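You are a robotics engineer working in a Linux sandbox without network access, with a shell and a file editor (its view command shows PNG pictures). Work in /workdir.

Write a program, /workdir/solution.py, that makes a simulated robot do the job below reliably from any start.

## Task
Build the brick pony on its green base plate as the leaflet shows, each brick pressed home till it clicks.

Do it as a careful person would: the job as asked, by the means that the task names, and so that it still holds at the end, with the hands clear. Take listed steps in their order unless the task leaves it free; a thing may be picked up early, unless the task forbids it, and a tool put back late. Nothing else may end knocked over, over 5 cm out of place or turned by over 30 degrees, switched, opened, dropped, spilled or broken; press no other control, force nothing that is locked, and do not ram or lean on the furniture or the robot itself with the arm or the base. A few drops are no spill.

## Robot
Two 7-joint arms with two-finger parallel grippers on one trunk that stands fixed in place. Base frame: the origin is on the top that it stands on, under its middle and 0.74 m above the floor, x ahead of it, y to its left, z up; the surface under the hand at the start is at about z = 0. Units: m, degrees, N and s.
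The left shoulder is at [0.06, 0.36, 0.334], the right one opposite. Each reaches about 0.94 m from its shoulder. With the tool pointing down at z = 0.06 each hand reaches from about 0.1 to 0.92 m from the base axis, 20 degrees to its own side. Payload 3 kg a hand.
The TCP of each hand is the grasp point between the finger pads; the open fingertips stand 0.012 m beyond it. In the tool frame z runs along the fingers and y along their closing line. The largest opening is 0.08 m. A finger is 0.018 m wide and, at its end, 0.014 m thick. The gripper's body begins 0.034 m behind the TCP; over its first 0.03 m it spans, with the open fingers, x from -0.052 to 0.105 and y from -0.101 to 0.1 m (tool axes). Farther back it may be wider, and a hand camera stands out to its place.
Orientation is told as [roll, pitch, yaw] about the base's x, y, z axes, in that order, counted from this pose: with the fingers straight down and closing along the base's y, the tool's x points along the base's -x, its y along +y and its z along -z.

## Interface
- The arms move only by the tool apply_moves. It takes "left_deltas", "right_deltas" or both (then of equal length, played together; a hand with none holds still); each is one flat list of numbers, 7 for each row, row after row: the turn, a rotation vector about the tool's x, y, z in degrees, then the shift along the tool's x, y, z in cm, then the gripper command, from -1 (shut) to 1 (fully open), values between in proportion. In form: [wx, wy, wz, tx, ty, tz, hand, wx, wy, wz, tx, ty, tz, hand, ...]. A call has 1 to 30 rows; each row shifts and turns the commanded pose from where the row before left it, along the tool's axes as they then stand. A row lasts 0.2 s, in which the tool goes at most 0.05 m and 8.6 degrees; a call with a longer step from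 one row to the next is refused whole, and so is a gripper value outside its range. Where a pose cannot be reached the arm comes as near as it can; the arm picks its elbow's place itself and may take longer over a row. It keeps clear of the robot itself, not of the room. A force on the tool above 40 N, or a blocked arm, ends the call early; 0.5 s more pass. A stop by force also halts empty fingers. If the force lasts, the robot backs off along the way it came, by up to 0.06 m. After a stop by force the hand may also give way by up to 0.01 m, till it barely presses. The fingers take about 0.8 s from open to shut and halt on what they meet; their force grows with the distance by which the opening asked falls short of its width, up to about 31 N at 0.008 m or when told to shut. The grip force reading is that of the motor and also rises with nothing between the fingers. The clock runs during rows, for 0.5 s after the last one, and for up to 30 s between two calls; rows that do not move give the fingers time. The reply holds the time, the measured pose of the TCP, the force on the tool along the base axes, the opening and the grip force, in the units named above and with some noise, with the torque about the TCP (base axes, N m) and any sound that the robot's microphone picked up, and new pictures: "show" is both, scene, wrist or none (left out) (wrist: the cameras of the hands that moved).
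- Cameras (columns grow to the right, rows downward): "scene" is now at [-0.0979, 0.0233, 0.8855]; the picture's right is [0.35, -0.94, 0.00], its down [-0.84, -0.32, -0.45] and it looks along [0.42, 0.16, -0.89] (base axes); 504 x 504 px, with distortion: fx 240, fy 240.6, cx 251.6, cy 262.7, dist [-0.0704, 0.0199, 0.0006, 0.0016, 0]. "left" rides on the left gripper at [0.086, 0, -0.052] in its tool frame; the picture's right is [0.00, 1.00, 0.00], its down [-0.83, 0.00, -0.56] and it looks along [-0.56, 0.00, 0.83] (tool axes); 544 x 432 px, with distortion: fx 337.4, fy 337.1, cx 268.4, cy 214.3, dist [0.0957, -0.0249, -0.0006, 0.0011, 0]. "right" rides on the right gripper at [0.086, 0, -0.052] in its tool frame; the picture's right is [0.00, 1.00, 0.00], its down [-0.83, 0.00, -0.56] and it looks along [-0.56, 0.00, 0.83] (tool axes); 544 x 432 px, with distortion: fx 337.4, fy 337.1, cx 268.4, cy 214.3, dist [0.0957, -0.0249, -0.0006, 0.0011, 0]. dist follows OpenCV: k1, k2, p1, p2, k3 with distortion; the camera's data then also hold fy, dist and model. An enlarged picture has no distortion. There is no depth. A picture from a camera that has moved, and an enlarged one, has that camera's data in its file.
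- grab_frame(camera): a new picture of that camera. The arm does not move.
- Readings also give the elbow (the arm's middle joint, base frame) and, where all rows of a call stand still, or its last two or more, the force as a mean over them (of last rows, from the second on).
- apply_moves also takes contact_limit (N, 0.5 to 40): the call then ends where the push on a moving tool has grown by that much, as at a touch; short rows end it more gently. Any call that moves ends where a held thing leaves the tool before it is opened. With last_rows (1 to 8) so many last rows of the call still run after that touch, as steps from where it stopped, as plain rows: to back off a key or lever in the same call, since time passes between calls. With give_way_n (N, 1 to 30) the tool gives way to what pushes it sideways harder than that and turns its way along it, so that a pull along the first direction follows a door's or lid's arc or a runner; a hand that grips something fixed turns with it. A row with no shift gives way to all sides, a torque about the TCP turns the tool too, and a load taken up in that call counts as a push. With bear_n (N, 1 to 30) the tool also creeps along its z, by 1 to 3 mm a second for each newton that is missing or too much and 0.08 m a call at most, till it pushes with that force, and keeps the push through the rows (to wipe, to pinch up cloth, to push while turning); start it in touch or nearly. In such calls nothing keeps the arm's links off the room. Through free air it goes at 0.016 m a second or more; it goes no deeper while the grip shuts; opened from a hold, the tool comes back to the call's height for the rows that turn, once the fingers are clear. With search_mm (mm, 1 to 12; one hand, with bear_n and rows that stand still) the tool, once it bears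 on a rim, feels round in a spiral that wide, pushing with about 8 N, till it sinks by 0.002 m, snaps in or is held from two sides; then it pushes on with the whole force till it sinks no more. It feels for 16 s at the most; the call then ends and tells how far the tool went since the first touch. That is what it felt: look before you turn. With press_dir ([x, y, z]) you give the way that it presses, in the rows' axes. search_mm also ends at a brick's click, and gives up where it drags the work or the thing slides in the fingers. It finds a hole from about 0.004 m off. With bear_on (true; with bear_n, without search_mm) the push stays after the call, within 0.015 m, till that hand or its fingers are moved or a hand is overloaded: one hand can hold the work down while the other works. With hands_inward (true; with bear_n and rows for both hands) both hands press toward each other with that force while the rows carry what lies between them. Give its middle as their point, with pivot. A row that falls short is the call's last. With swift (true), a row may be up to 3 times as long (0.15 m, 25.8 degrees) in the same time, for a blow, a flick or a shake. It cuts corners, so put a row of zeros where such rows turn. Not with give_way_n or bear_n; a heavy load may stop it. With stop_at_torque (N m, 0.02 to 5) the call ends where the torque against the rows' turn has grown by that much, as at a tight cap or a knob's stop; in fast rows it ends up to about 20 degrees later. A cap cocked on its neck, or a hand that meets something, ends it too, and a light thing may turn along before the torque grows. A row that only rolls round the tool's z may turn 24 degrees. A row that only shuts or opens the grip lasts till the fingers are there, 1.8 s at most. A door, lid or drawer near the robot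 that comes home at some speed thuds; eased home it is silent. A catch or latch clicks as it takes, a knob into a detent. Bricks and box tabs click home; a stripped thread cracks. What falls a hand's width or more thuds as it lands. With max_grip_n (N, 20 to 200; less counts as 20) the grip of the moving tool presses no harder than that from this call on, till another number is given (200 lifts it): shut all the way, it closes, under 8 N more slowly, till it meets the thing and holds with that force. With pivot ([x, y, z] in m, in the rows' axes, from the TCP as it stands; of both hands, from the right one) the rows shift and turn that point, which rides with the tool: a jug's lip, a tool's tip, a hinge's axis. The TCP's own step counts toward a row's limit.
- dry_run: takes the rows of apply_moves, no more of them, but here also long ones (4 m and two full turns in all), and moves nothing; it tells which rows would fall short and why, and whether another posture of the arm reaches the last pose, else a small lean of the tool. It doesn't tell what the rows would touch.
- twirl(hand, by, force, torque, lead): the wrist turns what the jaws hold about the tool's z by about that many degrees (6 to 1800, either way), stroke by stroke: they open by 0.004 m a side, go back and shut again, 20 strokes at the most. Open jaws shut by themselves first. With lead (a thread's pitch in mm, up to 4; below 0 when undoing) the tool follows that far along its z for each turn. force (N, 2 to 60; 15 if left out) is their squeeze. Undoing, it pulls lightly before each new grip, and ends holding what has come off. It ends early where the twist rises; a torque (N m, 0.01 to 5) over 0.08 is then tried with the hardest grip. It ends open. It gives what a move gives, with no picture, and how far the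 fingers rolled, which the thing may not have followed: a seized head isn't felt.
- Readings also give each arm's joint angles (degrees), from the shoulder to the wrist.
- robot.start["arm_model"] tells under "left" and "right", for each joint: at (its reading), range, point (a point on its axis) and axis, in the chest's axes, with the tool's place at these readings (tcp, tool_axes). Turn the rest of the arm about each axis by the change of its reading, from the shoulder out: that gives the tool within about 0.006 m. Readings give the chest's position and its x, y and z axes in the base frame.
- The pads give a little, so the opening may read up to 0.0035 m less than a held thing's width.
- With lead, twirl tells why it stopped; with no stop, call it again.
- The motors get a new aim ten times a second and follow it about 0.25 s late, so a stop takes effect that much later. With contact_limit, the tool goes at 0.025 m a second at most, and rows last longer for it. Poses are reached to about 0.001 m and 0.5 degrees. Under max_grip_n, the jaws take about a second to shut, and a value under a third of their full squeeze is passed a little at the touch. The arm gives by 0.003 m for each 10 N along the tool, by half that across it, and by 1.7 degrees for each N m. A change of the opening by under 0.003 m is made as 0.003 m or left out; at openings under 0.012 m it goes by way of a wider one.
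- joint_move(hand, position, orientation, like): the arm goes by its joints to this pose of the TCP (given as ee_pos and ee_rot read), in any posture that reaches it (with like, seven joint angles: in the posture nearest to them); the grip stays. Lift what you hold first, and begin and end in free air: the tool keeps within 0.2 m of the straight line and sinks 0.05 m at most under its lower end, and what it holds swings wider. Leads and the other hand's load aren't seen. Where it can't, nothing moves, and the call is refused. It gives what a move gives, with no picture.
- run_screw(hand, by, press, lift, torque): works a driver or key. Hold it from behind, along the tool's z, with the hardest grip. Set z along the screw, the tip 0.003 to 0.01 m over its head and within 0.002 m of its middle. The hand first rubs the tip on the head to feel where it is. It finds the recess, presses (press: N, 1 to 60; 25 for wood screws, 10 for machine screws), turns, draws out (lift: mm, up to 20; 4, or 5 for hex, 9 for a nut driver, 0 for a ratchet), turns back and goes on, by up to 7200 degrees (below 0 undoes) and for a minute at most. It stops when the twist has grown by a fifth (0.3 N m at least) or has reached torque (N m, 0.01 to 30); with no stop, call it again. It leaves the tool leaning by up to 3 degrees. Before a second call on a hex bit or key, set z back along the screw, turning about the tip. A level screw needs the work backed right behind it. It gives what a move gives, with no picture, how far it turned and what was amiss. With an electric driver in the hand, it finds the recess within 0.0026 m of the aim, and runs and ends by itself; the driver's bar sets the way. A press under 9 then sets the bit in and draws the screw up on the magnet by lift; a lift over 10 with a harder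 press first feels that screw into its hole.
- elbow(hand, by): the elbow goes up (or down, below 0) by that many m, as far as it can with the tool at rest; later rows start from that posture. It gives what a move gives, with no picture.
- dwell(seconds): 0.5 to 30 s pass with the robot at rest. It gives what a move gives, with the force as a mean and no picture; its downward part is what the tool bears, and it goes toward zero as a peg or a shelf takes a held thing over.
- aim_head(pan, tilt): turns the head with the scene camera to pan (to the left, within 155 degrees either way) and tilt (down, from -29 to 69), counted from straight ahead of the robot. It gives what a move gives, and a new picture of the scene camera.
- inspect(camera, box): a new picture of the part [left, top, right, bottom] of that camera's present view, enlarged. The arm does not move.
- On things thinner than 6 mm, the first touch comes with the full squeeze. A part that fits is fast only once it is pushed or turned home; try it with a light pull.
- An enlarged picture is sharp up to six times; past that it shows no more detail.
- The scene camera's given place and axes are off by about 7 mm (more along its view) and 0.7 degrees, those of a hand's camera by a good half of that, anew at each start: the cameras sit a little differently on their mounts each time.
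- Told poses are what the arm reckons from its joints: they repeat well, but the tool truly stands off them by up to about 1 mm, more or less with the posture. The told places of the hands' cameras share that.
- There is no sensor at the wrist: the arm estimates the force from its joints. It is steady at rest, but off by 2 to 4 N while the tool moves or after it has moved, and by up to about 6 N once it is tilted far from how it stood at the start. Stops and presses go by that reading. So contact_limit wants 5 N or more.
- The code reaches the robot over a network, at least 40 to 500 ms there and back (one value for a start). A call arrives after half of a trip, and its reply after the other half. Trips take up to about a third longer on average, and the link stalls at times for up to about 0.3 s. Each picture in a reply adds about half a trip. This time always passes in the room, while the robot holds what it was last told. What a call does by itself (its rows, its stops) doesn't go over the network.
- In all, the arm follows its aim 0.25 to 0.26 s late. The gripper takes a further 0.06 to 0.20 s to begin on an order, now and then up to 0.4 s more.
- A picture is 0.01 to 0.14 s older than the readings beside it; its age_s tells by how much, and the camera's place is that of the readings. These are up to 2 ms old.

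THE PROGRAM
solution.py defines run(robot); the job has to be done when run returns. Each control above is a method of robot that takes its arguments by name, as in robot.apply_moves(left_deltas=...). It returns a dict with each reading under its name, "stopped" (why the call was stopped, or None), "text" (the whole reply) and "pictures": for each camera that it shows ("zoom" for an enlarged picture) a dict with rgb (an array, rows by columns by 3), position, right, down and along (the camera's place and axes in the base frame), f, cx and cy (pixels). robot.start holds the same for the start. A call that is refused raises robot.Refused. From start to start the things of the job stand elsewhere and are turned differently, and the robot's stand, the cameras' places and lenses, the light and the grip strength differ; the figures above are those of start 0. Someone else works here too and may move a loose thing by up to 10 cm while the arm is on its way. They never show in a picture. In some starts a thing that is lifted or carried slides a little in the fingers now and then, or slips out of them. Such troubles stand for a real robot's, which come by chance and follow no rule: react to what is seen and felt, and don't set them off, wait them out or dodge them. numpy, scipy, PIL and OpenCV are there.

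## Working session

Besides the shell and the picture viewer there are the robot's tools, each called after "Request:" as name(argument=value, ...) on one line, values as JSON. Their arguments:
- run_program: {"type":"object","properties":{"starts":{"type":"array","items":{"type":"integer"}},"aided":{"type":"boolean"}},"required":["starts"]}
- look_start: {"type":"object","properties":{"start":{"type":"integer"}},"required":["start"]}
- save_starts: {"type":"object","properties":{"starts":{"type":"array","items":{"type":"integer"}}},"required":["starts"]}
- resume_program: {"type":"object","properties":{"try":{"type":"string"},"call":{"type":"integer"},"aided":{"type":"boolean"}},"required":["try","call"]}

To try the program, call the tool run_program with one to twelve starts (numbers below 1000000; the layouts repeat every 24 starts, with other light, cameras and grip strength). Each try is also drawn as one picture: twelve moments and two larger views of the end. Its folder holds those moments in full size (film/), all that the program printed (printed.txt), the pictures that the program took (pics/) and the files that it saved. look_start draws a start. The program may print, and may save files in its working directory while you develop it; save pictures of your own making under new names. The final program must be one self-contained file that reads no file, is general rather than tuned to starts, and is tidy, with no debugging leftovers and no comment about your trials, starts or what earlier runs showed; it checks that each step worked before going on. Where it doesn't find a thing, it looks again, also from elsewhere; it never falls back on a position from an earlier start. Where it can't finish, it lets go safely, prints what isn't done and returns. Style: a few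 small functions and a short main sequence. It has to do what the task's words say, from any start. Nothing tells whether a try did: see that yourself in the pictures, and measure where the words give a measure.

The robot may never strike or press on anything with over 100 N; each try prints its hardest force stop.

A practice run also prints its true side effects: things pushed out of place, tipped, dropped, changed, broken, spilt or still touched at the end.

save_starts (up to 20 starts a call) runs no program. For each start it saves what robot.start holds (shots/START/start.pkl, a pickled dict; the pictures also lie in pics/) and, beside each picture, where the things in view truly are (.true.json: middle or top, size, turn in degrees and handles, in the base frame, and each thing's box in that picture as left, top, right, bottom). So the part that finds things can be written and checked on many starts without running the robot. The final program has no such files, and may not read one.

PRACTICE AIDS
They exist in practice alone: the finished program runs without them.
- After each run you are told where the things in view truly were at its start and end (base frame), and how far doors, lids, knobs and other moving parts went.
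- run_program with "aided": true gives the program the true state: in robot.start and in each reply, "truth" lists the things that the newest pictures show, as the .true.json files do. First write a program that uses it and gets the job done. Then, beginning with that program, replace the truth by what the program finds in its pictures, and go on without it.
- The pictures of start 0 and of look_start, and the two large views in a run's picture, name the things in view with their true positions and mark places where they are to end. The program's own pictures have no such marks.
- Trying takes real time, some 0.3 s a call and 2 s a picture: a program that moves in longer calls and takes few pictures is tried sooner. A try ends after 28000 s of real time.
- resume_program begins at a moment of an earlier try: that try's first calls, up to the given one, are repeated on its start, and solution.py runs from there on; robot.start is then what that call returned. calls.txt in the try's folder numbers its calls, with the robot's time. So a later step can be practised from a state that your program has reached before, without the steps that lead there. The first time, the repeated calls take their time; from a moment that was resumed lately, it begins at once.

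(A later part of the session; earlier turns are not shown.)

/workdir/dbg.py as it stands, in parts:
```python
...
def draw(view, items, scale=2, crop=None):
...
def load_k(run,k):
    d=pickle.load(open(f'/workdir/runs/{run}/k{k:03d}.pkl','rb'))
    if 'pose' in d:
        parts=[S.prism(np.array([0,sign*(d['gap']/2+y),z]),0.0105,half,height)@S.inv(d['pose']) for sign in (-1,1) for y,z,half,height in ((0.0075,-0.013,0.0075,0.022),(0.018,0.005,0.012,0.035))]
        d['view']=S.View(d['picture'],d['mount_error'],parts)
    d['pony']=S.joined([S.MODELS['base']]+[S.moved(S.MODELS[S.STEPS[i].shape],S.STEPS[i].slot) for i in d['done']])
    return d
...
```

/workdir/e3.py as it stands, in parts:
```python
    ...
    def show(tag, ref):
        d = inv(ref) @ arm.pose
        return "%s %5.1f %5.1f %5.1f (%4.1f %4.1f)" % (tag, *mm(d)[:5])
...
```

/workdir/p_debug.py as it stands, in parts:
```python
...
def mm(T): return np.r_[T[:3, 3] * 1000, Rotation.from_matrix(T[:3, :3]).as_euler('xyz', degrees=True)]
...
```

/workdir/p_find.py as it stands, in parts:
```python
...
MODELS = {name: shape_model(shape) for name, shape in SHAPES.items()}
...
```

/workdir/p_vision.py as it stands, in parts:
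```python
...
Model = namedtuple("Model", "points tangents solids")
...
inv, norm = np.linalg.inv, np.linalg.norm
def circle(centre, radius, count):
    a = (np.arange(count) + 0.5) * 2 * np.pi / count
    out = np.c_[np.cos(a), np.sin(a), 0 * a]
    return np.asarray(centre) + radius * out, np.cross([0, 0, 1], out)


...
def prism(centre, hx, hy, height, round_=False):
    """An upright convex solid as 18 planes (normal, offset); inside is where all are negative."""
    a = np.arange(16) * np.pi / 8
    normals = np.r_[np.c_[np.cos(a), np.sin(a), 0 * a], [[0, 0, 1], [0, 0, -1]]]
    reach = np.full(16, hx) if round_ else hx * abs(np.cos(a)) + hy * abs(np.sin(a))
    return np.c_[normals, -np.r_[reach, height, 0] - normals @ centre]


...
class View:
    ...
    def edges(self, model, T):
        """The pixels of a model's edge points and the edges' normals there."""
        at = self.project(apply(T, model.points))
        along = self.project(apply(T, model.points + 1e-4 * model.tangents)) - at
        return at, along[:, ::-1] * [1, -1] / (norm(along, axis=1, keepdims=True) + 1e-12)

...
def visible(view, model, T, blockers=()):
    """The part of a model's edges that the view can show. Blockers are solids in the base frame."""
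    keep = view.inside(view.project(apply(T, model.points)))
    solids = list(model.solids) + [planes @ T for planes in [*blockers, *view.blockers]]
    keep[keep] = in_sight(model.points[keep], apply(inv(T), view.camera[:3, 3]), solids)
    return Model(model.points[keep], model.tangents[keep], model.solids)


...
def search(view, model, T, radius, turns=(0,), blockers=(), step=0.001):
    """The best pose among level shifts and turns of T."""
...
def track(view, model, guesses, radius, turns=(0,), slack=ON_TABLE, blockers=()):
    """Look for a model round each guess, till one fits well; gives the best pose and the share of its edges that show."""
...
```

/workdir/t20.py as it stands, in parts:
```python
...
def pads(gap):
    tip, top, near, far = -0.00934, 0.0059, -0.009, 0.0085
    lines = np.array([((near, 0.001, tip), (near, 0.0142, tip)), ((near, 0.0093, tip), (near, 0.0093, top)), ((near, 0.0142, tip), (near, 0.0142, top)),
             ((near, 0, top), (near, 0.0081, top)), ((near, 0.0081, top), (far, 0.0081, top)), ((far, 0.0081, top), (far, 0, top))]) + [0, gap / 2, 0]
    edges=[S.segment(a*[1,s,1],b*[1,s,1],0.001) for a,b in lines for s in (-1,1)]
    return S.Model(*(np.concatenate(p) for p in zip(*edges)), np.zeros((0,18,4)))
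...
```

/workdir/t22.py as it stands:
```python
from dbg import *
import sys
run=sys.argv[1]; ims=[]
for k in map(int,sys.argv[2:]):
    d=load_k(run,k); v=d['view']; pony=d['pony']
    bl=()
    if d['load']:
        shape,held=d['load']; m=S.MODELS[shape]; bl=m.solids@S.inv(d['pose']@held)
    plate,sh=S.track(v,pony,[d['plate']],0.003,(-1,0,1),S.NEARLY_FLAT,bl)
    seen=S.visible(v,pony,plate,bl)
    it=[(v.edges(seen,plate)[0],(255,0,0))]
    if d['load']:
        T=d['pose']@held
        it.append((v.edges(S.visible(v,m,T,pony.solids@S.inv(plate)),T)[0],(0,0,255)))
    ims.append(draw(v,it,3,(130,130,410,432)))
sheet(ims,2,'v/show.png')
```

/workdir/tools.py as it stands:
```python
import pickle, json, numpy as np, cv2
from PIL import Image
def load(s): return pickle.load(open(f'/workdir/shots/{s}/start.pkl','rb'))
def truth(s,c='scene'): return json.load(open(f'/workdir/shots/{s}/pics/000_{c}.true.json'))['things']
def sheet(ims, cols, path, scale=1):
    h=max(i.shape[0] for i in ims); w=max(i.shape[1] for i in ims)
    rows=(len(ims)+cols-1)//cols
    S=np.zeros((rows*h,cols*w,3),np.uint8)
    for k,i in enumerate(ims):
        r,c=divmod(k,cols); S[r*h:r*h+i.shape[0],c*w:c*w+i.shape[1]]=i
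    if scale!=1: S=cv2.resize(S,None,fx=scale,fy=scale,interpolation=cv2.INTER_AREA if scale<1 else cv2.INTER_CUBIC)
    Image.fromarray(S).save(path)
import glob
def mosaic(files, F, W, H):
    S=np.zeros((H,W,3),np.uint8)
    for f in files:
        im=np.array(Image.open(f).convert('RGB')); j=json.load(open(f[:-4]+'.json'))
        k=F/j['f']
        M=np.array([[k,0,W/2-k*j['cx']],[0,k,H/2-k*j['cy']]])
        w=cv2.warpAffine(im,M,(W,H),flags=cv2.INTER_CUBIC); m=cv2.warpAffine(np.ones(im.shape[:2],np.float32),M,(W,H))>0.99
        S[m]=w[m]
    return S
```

View /workdir/v/show.png

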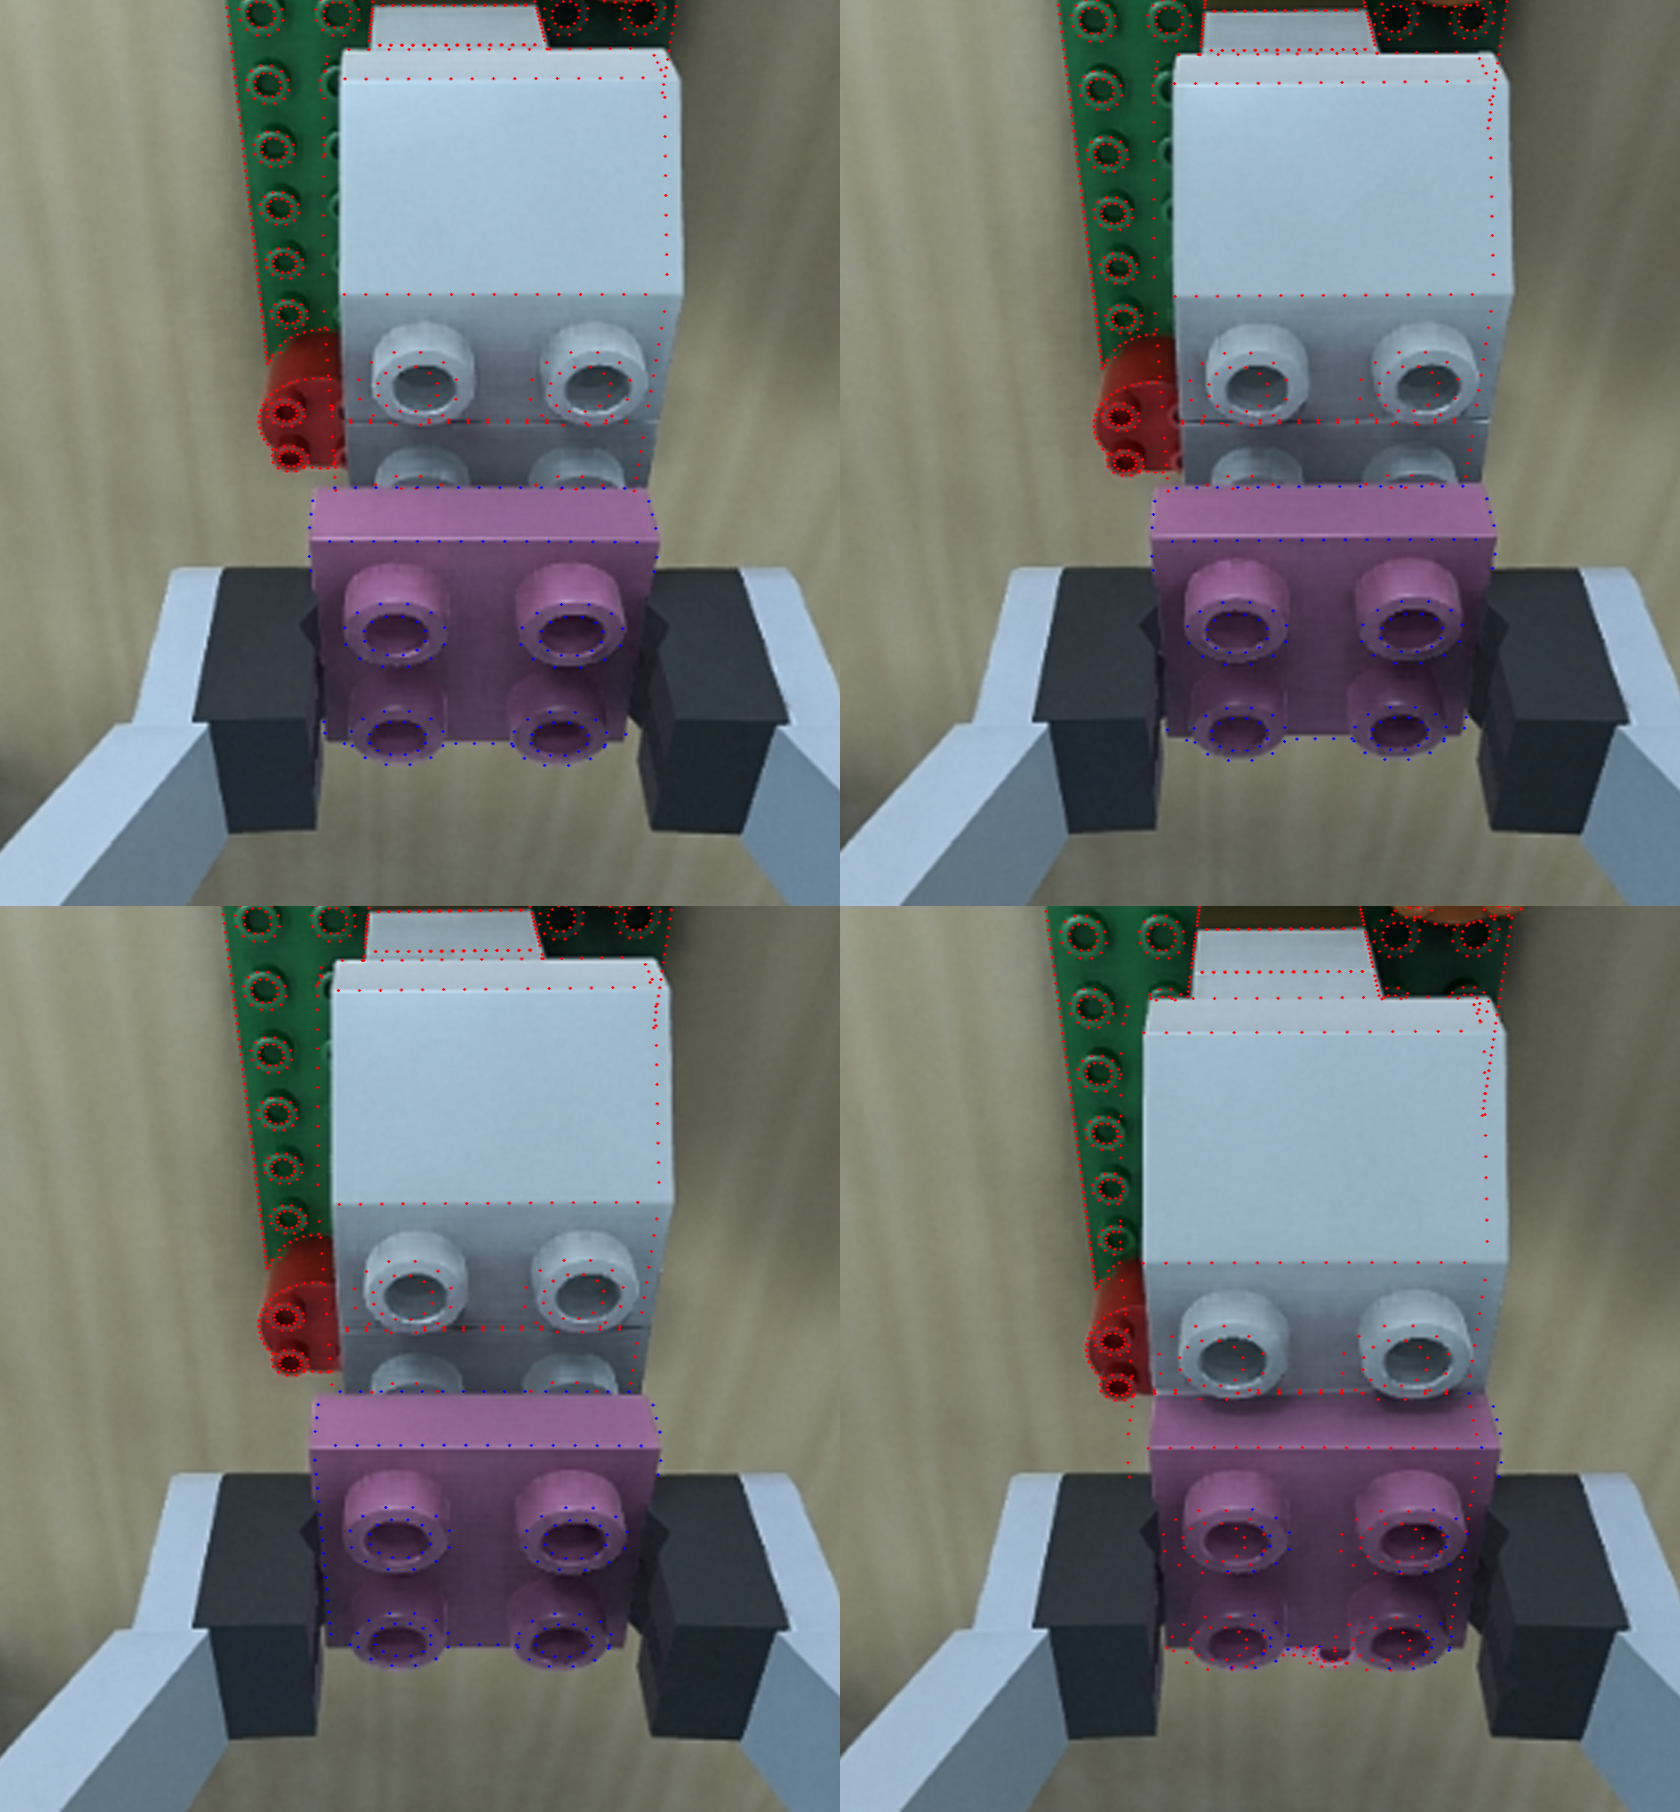

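```bash
cd /workdir && grep -n "pop" runs/01[689]*/printed.txt | cut -c1-150; grep -n -B12 -A14 "pop" runs/019_start22/printed.txt | cut -c1-130 | head -70
```

```text
runs/018_start22/printed.txt:259:[82 655] told ['heard: pop']
runs/018_start22/printed.txt:291:[88 704] told ['heard: pop', 'stopped in row 8 (left hand): the force on the tool passed its limit at 166 N (the read
runs/018_start22/printed.txt:293:[88 705] told ['heard: pop']
runs/018_start22/printed.txt:295:[88 708] told ['heard: click, pop, pop', 'stopped in row 8 (left hand): the force on the tool passed its limit at 44 
runs/018_start22/printed.txt:298:[88 715] told ['heard: pop']
runs/019_start19/printed.txt:448:[134 1475] told ['heard: pop']
runs/019_start22/printed.txt:190:[65 540] told ['heard: pop, click']
runs/019_start22/printed.txt:350:[106 918] told ['heard: pop']
runs/019_start22/printed.txt:368:[110 970] told ['heard: pop']
178-[63 517] piece [ 1.26 -0.02 -0.   -0.    0.    0.77] 0.86
179-[63 517] colours {'white': 0.0, 'pink': 0.95}
180-[63 521] grip 0.0308 [-0.45 -0.62 -0.3  -0.1   0.1   0.09] [1.73 1.71 3.32]
181-[64 528] held [ 0.22 -0.2  -0.58  0.08  2.99  0.34] 0.75
182-[64 528] plate [ 1.15  0.63 -0.26  0.04  0.09  0.44] 0.79
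183-[65 530] plate [ 0.02 -0.09 -0.08 -0.01  0.12  0.06] 0.81
184-[65 534]   miss 3 [-0.06 -0.94 -0.08] 0.03 [-0.18  0.13]
185-[65 535]   push [ 0.54  0.55  2.28 -0.18  0.13 -0.03] [0.2 1.2 2.1]
186-[65 536]   push [ 0.39  0.53  1.88 -0.18  0.13 -0.13] [-2.   0.5  5.2]
187-[65 537]   push [ 0.35  0.68  0.07 -0.18  0.23 -0.03] [-2.4  0.4  7.9]
188-[65 538]   push [-0.12  0.72 -0.42 -0.18  0.13 -0.03] [-3.4 -0.3 12.6]
189-[65 539]   push [-0.62  0.83 -0.64 -0.18  0.33 -0.03] [-3.6  0.5 14.7]
190:[65 540] told ['heard: pop, click']
191-[65 540]   push [-0.14  0.65 -1.25 -0.18  0.43 -0.03] [-2.3 -2.  19.7]
192-[65 541]   push [-1.26  0.93 -1.45 -0.18  0.53 -0.03] [-2.3 -4.3 24.6]
193-[65 542]   push [-1.29  0.97 -1.46 -0.08  0.63 -0.04] [-2.2 -5.  26.9]
194-[65 543]   push [-1.32  0.97 -1.47 -0.08  0.73 -0.04] [-3.4 -5.3 29.5]
195-[65 544]   push [-1.32  0.97 -1.57 -0.08  0.73 -0.04] [-4.  -6.2 32.5]
196-[65 545]   push [-1.32  0.97 -1.57 -0.08  0.73 -0.04] [-4.7 -6.8 35.6]
197-[66 546] seen 1 [0.3 1.3 8.7]
198-[66 549] === step 11 yellow tile
199-[66 549] pick yellow tile right [211.14 169.79  13.2   -0.     0.    87.56] hold [ 0.   0.  13.2  0.   0.   0. ]
200-[67 555] piece [ 0.96  0.57 -0.   -0.    0.   -0.17] 0.97
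201-[67 555] colours {'yellow': 0.7}
202-[67 559] grip 0.0304 [-0.58  0.09  0.1  -0.1  -0.    0.01] [-0.22  0.8   1.86]
203-[68 566] held [ 0.64 -0.18 -0.92  0.12  0.05  0.35] 0.85
204-[68 566] plate [ 2.78 -0.96 -0.21  0.1   0.01  0.06] 0.72
--
338-[103 887] seen 1 [-2.8  0.4  5.7]
339-[103 890] === step 18 white peg
340-[103 890] pick white peg left [381.09 276.09  18.    -0.    -0.    20.71] hold [  0.   0.  18.   0.   0. -70.]
341-[104 900] piece [-0.49 -0.55 -0.   -0.    0.    2.48] 0.84
342-[104 900] colours {'white': 0.21}
343-[104 903] grip 0.0148 [ 0.18 -0.74  0.2  -0.1   0.   -0.19] [-1.05  2.6  -1.57]
344-[105 911] held [ 1.77  0.51 -0.88 -0.2   0.33 -0.  ] 0.60
345-[105 911] plate [ 0.18  0.38 -0.02  0.59  0.23 -0.3 ] 0.70
346-[106 913] plate [-0.2   0.27 -0.07  0.6   0.2  -0.01] 0.71
347-[106 915]   miss 1 [-0.11  0.37  0.09] -0.18 [ 0.19 -0.23]
348-[106 916]   push [ 0.25  0.62  3.81  0.09 -0.26  0.28] [4.4 1.  2.5]
349-[106 917]   push [ 0.17  0.28  3.81  0.15 -0.14  0.18] [1.5 2.5 7.9]
350:[106 918] told ['heard: pop']
351-[106 918]   push [ 0.36 -0.84  3.83 -0.04 -0.2   0.18] [ 1.8  0.4 12. ]
352-[106 919]   push [ 0.39 -1.01  3.73 -0.13 -0.24  0.18] [ 0.7  2.1 17.8]
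353-[106 921] told ['heard: click']
354-[106 921] TROUBLE the left hand did not get to its place: None
355-[107 924] set down [280.    60.     0.     0.     0.    16.47]
356-[107 938] === step 18 white peg
357-[107 938] pick white peg left [280.    60.    18.     0.     0.   -23.53] hold [  0.   0.  18.   0.   0. -70.]
358-[108 947] piece [-0.43  1.07 -0.   -0.    0.    0.84] 0.83
359-[108 947] colours {'white': 0.24}
360-[108 951] grip 0.0148 [-0.34 -0.28  0.7   0.1   0.5   0.09] [ 0.24  1.84 -0.75]
361-[109 960] held [ 1.97  0.21 -0.89 -0.11  0.43 -0.01] 0.63
362-[109 960] plate [ 0.1   0.01 -0.02  0.93  0.17 -0.07] 0.70
363-[110 963] plate [-0.1   0.05 -0.05  1.    0.16  0.06] 0.70
364-[110 966]   miss 2 [ 0.04  0.14 -0.3 ] -0.00 [-0.09  0.07]
365-[110 967]   push [ 0.08 -0.61  3.42 -0.19  0.03  0.  ] [1.4 1.5 0.7]
366-[110 968]   push [ 0.08 -0.5   3.42 -0.28 -0.    0.  ] [0.8 1.1 5.6]
367-[110 969]   push [ 0.05 -0.56  3.42 -0.25 -0.09  0.  ] [ 0.   2.4 10.9]
368:[110 970] told ['heard: pop']
369-[110 970]   push [ 0.02 -0.95  3.43 -0.34 -0.13  0.  ] [-0.6  3.5 15.9]
370-[110 971] TROUBLE the left hand did not get to its place: None
371-[111 974] set down [280.    60.     0.     0.     0.    16.19]
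372-[111 989] === step 18 white peg
373-[111 989] pick white peg left [280.    60.    18.     0.     0.   -23.81] hold [  0.   0.  18.   0.   0. -70.]
374-[112 998] piece [ 0.46  0.6  -0.   -0.    0.    1.49] 0.80
375-[112 998] colours {'white': 0.23}
376-[112 1002] grip 0.0148 [0.56 0.5  0.2  0.   0.1  0.02] [ 1.4   1.31 -0.14]
377-[113 1011] held [ 1.72 -0.18 -0.98 -0.37  0.6  -0.01] 0.68
378-[113 1011] plate [-0.13 -0.42 -0.43  0.54  0.15  0.06] 0.64
379-[114 1014] plate [ 0.18  0.27 -0.24  0.63  0.16 -0.01] 0.65
```

```bash
cd /workdir && python - <<'EOF'
import re,glob,numpy as np
for f in sorted(glob.glob('runs/019*/printed.txt')):
    out=[];last=None;name=None;hs=[]
    for l in open(f):
        m=re.search(r'=== step (\d+) (\w+) (\w+)',l)
        if m: name=m.group(1)+':'+m.group(3)
        if 'miss ' in l and 'missing' not in l: hs=[]
        m=re.search(r'push \[(.*?)\] \[(.*?)\]',l)
        if m: hs.append((float(m.group(1).split()[2]),float(m.group(2).split()[2])))
        if 'click' in l and hs: out.append('%s %.1f/%.0f'%(name,*hs[-1]))
    print(f,' | '.join(out))
EOF
```

```text
runs/019_start0/printed.txt 
runs/019_start12/printed.txt 
runs/019_start17/printed.txt 
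runs/019_start19/printed.txt 0:round 2.0/10 | 1:round 2.6/11 | 2:2x2 2.5/10 | 3:2x2 2.3/11 | 4:2x2 1.0/10 | 5:2x2 2.0/11 | 6:2x6 2.9/20 | 7:2x3 2.9/11 | 8:2x2 2.8/10 | 9:2x2 0.4/9 | 10:slope 2.2/6 | 11:tile 0.2/10 | 12:2x2 1.4/8 | 13:2x3 0.9/7 | 14:1x2 1.4/6 | 15:slope 2.0/6 | 16:slope 1.5/5 | 17:plate 2.4/11 | 18:peg 0.1/4
runs/019_start22/printed.txt 0:round 2.6/9 | 1:round 2.6/12 | 2:2x2 -0.0/10 | 3:2x2 2.1/9 | 4:2x2 0.9/6 | 5:2x2 2.3/10 | 6:2x6 1.0/18 | 7:2x3 1.0/8 | 8:2x2 2.7/10 | 9:2x2 0.6/8 | 10:slope -0.6/15 | 11:tile 0.1/11 | 12:2x2 1.1/9 | 13:2x3 2.7/10 | 14:1x2 1.1/4 | 15:slope 2.2/4 | 16:slope 0.4/3 | 17:plate 2.0/10 | 18:peg 3.7/18
runs/019_start3/printed.txt 0:round 0.2/9 | 1:round 0.6/12 | 2:2x2 0.6/10 | 3:2x2 2.3/11 | 4:2x2 1.2/11 | 5:2x2 0.8/12 | 6:2x6 3.3/15
```

```bash
cd /workdir && export OMP_NUM_THREADS=1 && python t22.py 019_start22 64 65 66 68; grep -h "held \[" runs/019_start{22,19,3}/printed.txt | cut -c1-80 | tr '\n' ';' | sed 's/held//g; s/  */ /g'
```

```text
[21 190] [ 0.33 0.31 -0.26 -0.23 0.09 -0.09] 0.71;[25 218] [ 1.12 0.1 -0.66 -0.09 0.28 0.46] 0.73;[28 250] [ 0.88 0.14 -0.19 -0.14 0.1 -0.01] 0.74;[32 282] [ 0.91 0.07 0.14 -0.14 0.51 0. ] 0.78;[36 313] [ 0.12 0.03 0.28 -0.03 0.18 0.09] 0.73;[40 338] [-0.36 0.11 0.14 0.1 0.23 -0.08] 0.80;[44 364] [0.08 0.2 0.67 0.03 0.14 0.09] 0.78;[48 391] [ 0.04 -0.18 0.29 -0.07 -0.13 -0.04] 0.76;[52 423] [ 0.83 -0.2 0.02 -0.22 -0.06 0.1 ] 0.77;[56 451] [ 0.22 -0.14 1.49 -0.08 0.3 -0.03] 0.80;[60 482] [-0.54 -0.07 0.59 0.06 0.5 -0.49] 0.75;[64 528] [ 0.22 -0.2 -0.58 0.08 2.99 0.34] 0.75;[68 566] [ 0.64 -0.18 -0.92 0.12 0.05 0.35] 0.85;[73 639] [0.2 0.11 0.32 0.26 0.15 0.13] 0.79;[77 666] [0.02 0.09 0.4 0.1 0.03 0.41] 0.75;[81 696] [ 0.8 0.25 -0.17 -0.15 0.13 -0.32] 0.78;[85 737] [-0.01 0.37 -0.27 -0.13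 -0.14 -0.62] 0.74;[89 770] [-0.12 0.13 -0.25 0.26 0.46 0.21] 0.77;[93 798] [ 0.18 -0.38 0.24 0.07 0.47 0.18] 0.82;[97 841] [ 0.66 -0.19 0.08 0.12 0.45 0.04] 0.83;[101 877] [ 0.56 0.27 -0.31 0.15 -0.41 0.31] 0.80;[105 911] [ 1.77 0.51 -0.88 -0.2 0.33 -0. ] 0.60;[109 960] [ 1.97 0.21 -0.89 -0.11 0.43 -0.01] 0.63;[113 1011] [ 1.72 -0.18 -0.98 -0.37 0.6 -0.01] 0.68;[115 1020] [ 0.43 0.31 0.12 0.06 0.39 -0. ] 0.66;[119 1070] [ 1.45 0.21 -0.66 -0.14 0.45 -0. ] 0.69;[22 237] [ 0.97 0.26 -0.17 0.02 0.28 -0.03] 0.80;[26 267] [ 0.63 0.13 -0.23 -0.07 -0.01 0.09] 0.78;[30 299] [ 0.25 0.09 -0.03 -0.08 0.21 -0.49] 0.80;[34 332] [-0.38 0.25 0.12 -0.35 -0.02 -0.45] 0.79;[38 361] [-0.02 0.04 -0.09 -0.13 0.04 -0.32] 0.80;[42 394] [ 0.48 0.21 -0.42 -0.2 0.23 -0.21] 0.78;[46 426] [ 0.29 0.03 -0.38 -0.13 -0.11 0.06] 0.82;[50 464] [ 0.8 0.35 0.03 -0.01 -0.13 -0.22] 0.77;[54 496] [ 0.64 -0.17 -0.12 -0.14 0.27 -0.04] 0.81;[58 547] [-0.05 -0.21 -0.14 0.03 -0. 0.06] 0.82;[62 597] [ 0.72 0.14 -0.08 -0.3 0.01 -0.06] 0.85;[73 724] [ 1.35 0.33 -0.34 -0.09 0.24 -0.05] 0.97;[77 765] [ 0.81 0.1 0.28 0.02 0.4 -0.06] 0.92;[82 839] [ 0.43 -0.21 0.21 -0.09 -0.16 -0.16] 0.83;[86 875] [ 0.28 0.09 -0.13 0.03 -0.14 -0.12] 0.85;[91 948] [ 0.05 0.27 -0.24 -0.28 0.19 -0.67] 0.84;[96 1015] [ 0.8 0.47 -0.12 -0.01 0.23 -0.13] 0.83;[101 1095] [ 0.42 0.36 0.06 -0.09 0.23 0.13] 0.81;[105 1133] [-0.04 0.22 -0.39 0.18 0.04 -0.26] 0.78;[109 1180] [ 0.93 -0.05 -0.21 0.03 0.08 0.13] 0.80;[113 1224] [ 0.73 0.63 -0.3 -0.14 0.11 0.25] 0.78;[118 1284] [ 1.06 0.12 -0.45 -0.03 0.42 -0. ] 0.70;[123 1352] [ 1.68 0.13 -0.53 0.04 0.44 -0. ] 0.62;[127 1400] [ 1.18 0.42 -2.13 -0.16 0.17 -0. ] 0.71;[129 1409] [ 0.04 -0.25 -0.24 0.05 0.19 0. ] 0.74;[133 1466] [ 1.48 0.04 -0.87 0.31 0.56 0.01] 0.68;[137 1517] [ 1.11 0.09 -0.74 0.1 0.51 0.01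] 0.65;[21 183] [ 0.85 -0.08 -0.01 0.26 -0. 0.13] 0.69;[25 215] [ 0.22 0.44 0.17 -0.2 -0.23 -0.14] 0.74;[31 252] [ 0.11 -0.09 -0.07 -0.09 0.16 0.07] 0.70;[36 305] [-0.57 -0.04 0.19 -0.08 0.22 -0.19] 0.77;[40 331] [ 0.15 0.29 -0.16 -0.03 0.28 -0.4 ] 0.76;[47 388] [ 0.12 -0.02 0.01 0.03 0.13 -0.31] 0.82;[51 416] [ 0.16 0.2 0.25 -0.01 -0.14 -0.13] 0.73;
```

View /workdir/v/show.png

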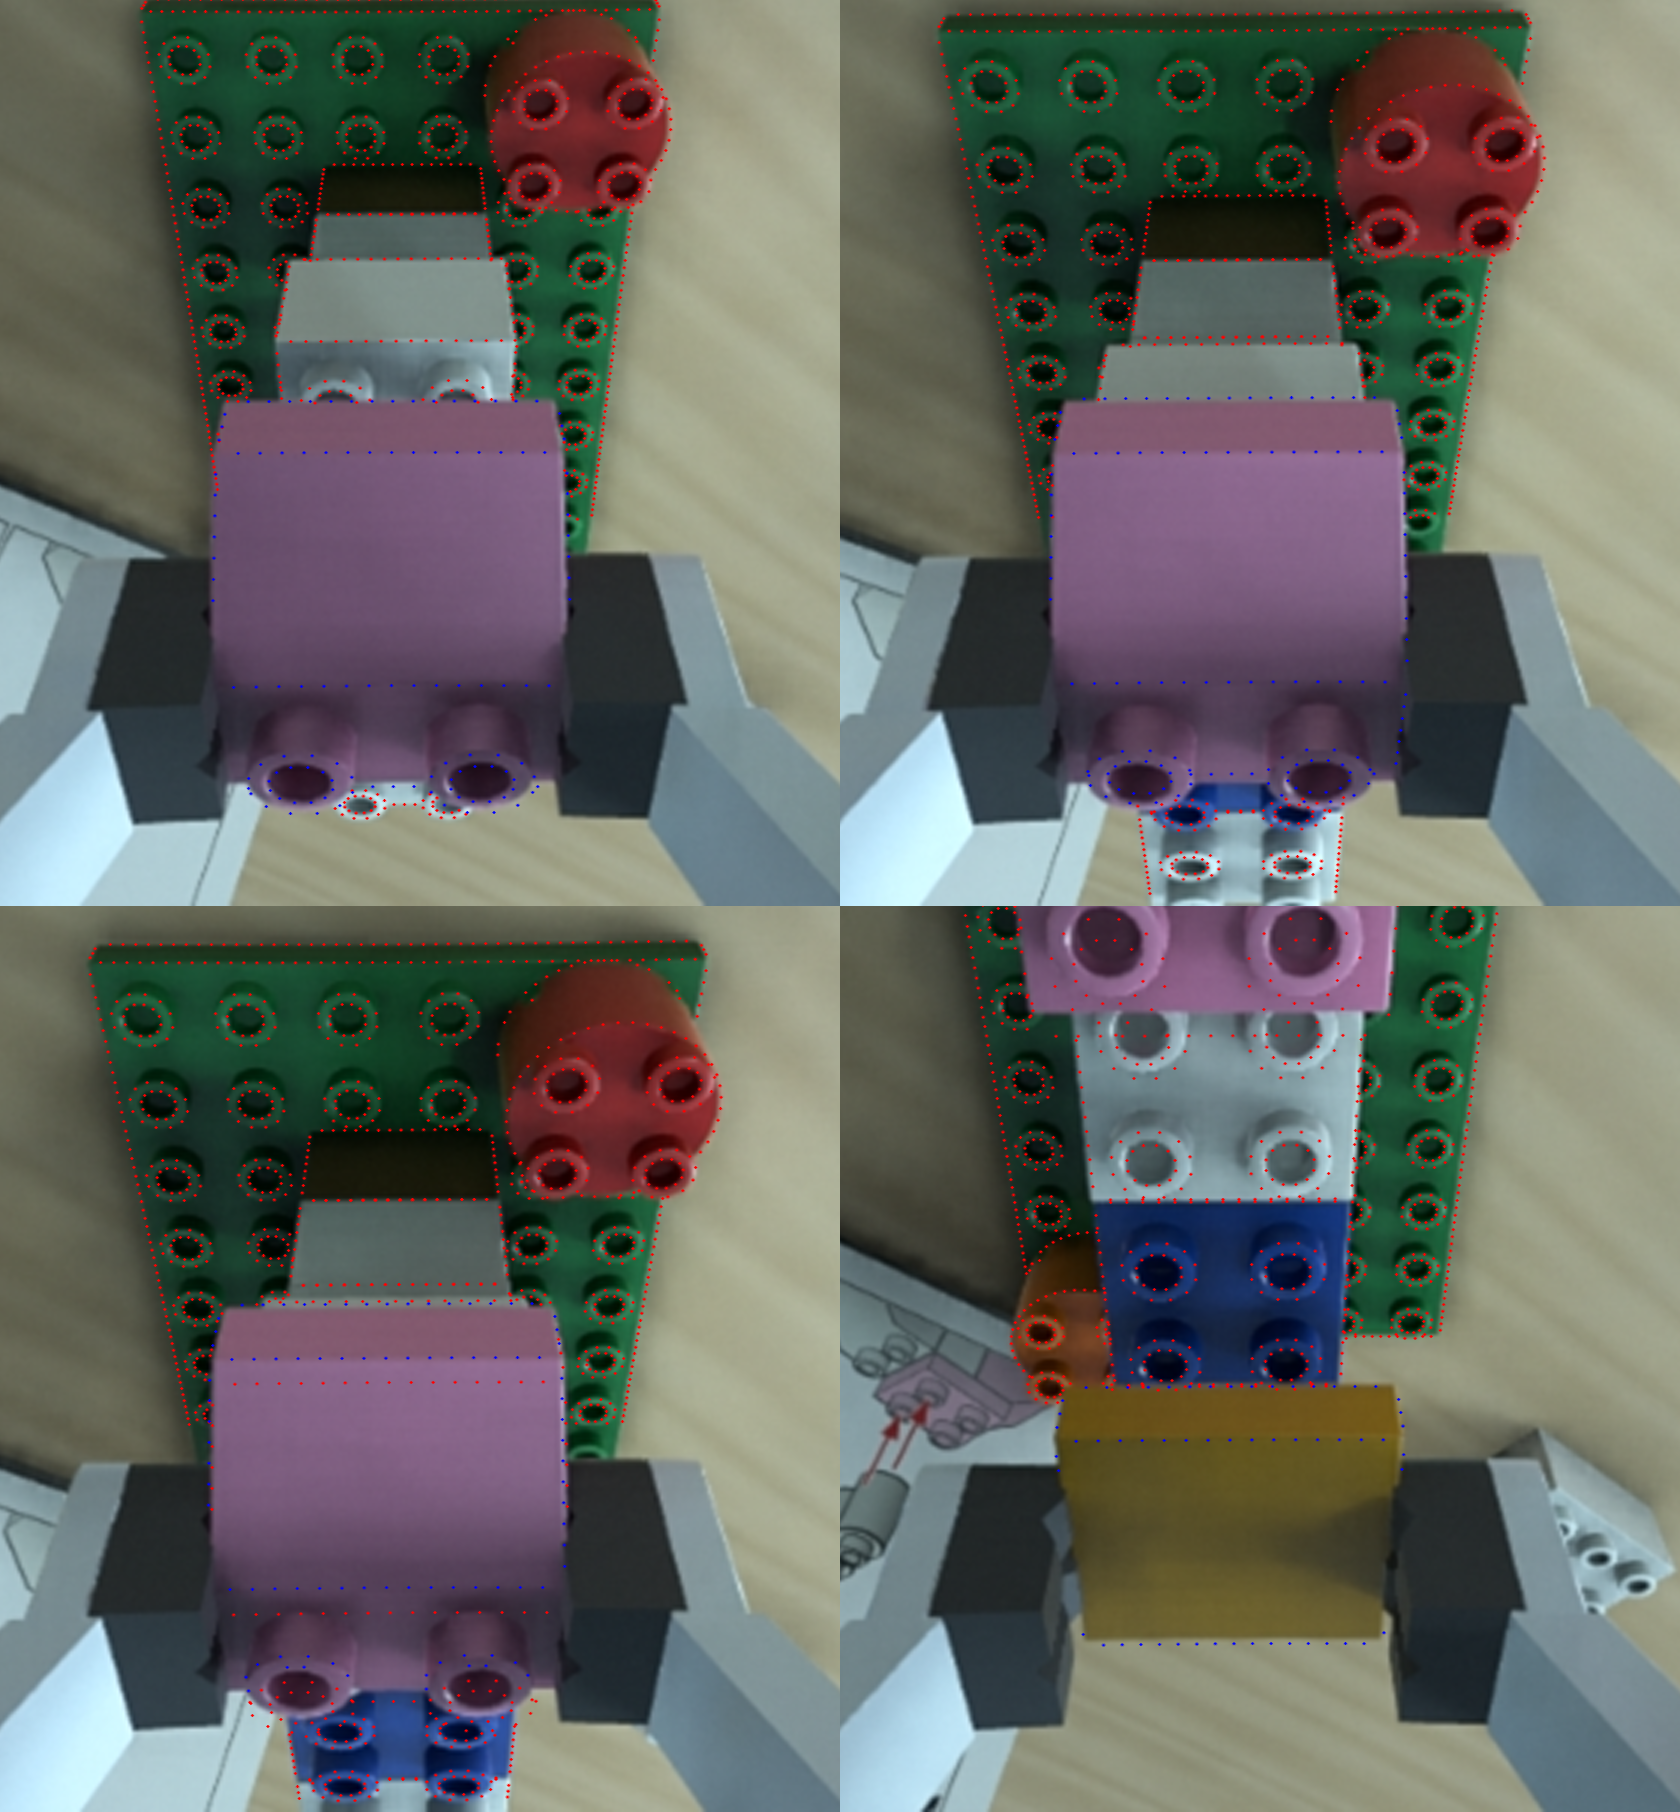

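```bash
cd /workdir && export OMP_NUM_THREADS=1 && cat > t23.py <<'EOF'
from dbg import *
import sys,re
np.set_printoptions(formatter={'float':lambda x:'%5.2f'%x},linewidth=200)
from t20 import pads
run='019_start19'
for k in (105,109,113,114,115,101,102):
    d=load_k(run,k); v=d['view']; shape,held=d['load']; H=d['pose']; m=S.MODELS[shape]
    held=held.copy(); held[1,3]=0
    T,sh=S.track(v,m,[H@held],0.003,range(-4,5,2),S.IN_HAND)
    v.blockers=[]
    P,sp=S.track(v,pads(d['gap']),[H],0.002,(0,),np.array([1,1,1,1e-4,1e-4,1e-4]),m.solids@S.inv(T))
    print(k,S.mm(S.inv(H)@T),'%.2f'%sh,'pads',S.mm(S.inv(H)@P)[:3],'%.2f'%sp,d['picture'].get('age_s'))
EOF
python t23.py; python - <<'EOF'
import sys; sys.path.insert(0,'/workdir')
from dbg import *
ims=[]
for k in (113,114):
    d=load_k('019_start19',k); ims.append(draw(d['view'],[],4,(180,270,380,410)))
sheet(ims,2,'/workdir/v/show.png')
EOF
```

```text
105 [-0.11  0.26 -12.69 -0.18  0.26 179.98] 0.78 pads [-0.42  0.17  0.55] 0.97 0.025
109 [ 0.76 -0.04 -13.61  0.37  0.12 -179.97] 0.80 pads [-0.23 -0.06  0.61] 0.97 0.033
113 [ 0.18  0.60 -12.90 -0.26 -0.11 -179.82] 0.78 pads [-0.21  0.46  0.30] 0.97 0.042
114 [ 0.13  0.20 -12.54 -0.12 -0.27 179.95] 0.81 pads [-0.07  0.10  0.55] 0.97 0.03
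115 [ 0.19  0.21 -12.78 -0.10 -0.25 179.95] 0.78 pads [ 0.05  0.13  0.26] 0.97 0.025
101 [-5.40  0.32 -18.21 -0.01 -0.23 -179.95] 0.81 pads [ 0.38  0.35  0.18] 0.96 0.05
102 [-5.51  0.09 -18.14 -0.02 -0.18 -179.94] 0.77 pads [ 0.26  0.10  0.25] 0.96 0.034
```

View /workdir/v/show.png

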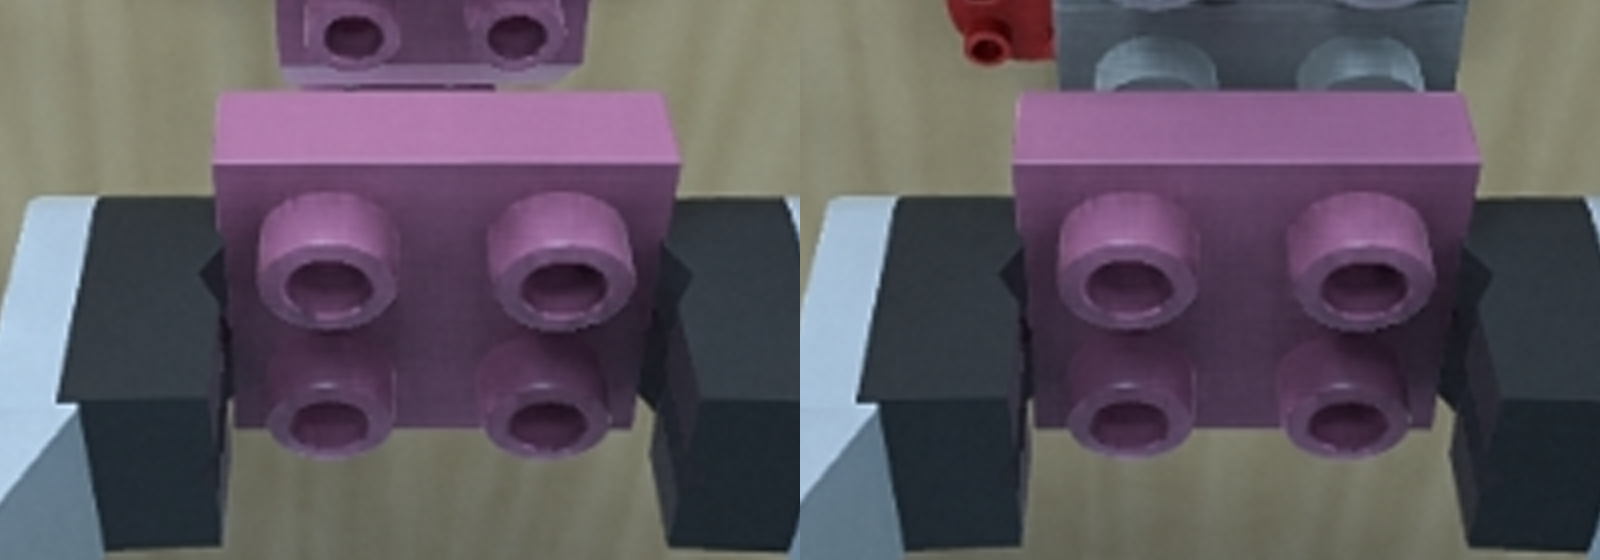

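```bash
cd /workdir && export OMP_NUM_THREADS=1
cat > t24.py <<'EOF'
from dbg import *
np.set_printoptions(formatter={'float':lambda x:'%5.2f'%x},linewidth=200)
data=[('019_start22',k) for k in (105,109,113,119)]+[('019_start19',k) for k in (118,123,133,137)]
ds=[load_k(*x) for x in data]
def peg(r,h=S.BRICK,sr=S.STUD_R,hr=S.HOLE_R,bottom=True):
    e=[S.circle((0,0,z),r,24) for z in ((0,h) if bottom else (h,))]+[S.circle((0,0,h+S.STUD_H),x,12) for x in (sr,hr)]
    return S.Model(*(np.concatenate(p) for p in zip(*e)),np.array([S.prism(np.zeros(3),r,r,h,True),S.prism(np.array([0,0,h]),sr,sr,S.STUD_H,True)]))
for r in (0.0078,0.0077,0.0076,0.0075):
    out=[]
    for d in ds:
        v=d['view']; H=d['pose']; held=d['load'][1]
        T,sh=S.track(v,peg(r),[H@held],0.003,(0,),np.array([1,1,1,0.002,0.002,0.002]))
        out.append(np.r_[S.mm(S.inv(H)@T)[:3],sh])
    print(r,np.mean(out,0),np.std(out,0))
ims=[]
for d in ds[::2]:
    v=d['view']; H=d['pose']; held=d['load'][1]; m=peg(0.0078)
    T,sh=S.track(v,m,[H@held],0.003,(0,),np.array([1,1,1,0.002,0.002,0.002]))
    ims.append(draw(v,[(v.edges(S.visible(v,m,T),T)[0],(255,0,0))],6,(215,270,335,420)))
sheet(ims,4,'v/show.png')
EOF
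python t24.py
```

```text
0.0078 [ 1.17  0.12 -18.68  0.63] [ 0.48  0.20  0.42  0.03]
0.0077 [ 0.87  0.11 -18.50  0.65] [ 0.47  0.19  0.40  0.04]
0.0076 [ 0.55  0.09 -18.31  0.66] [ 0.45  0.18  0.38  0.04]
0.0075 [ 0.21  0.05 -18.10  0.66] [ 0.44  0.20  0.36  0.05]
```

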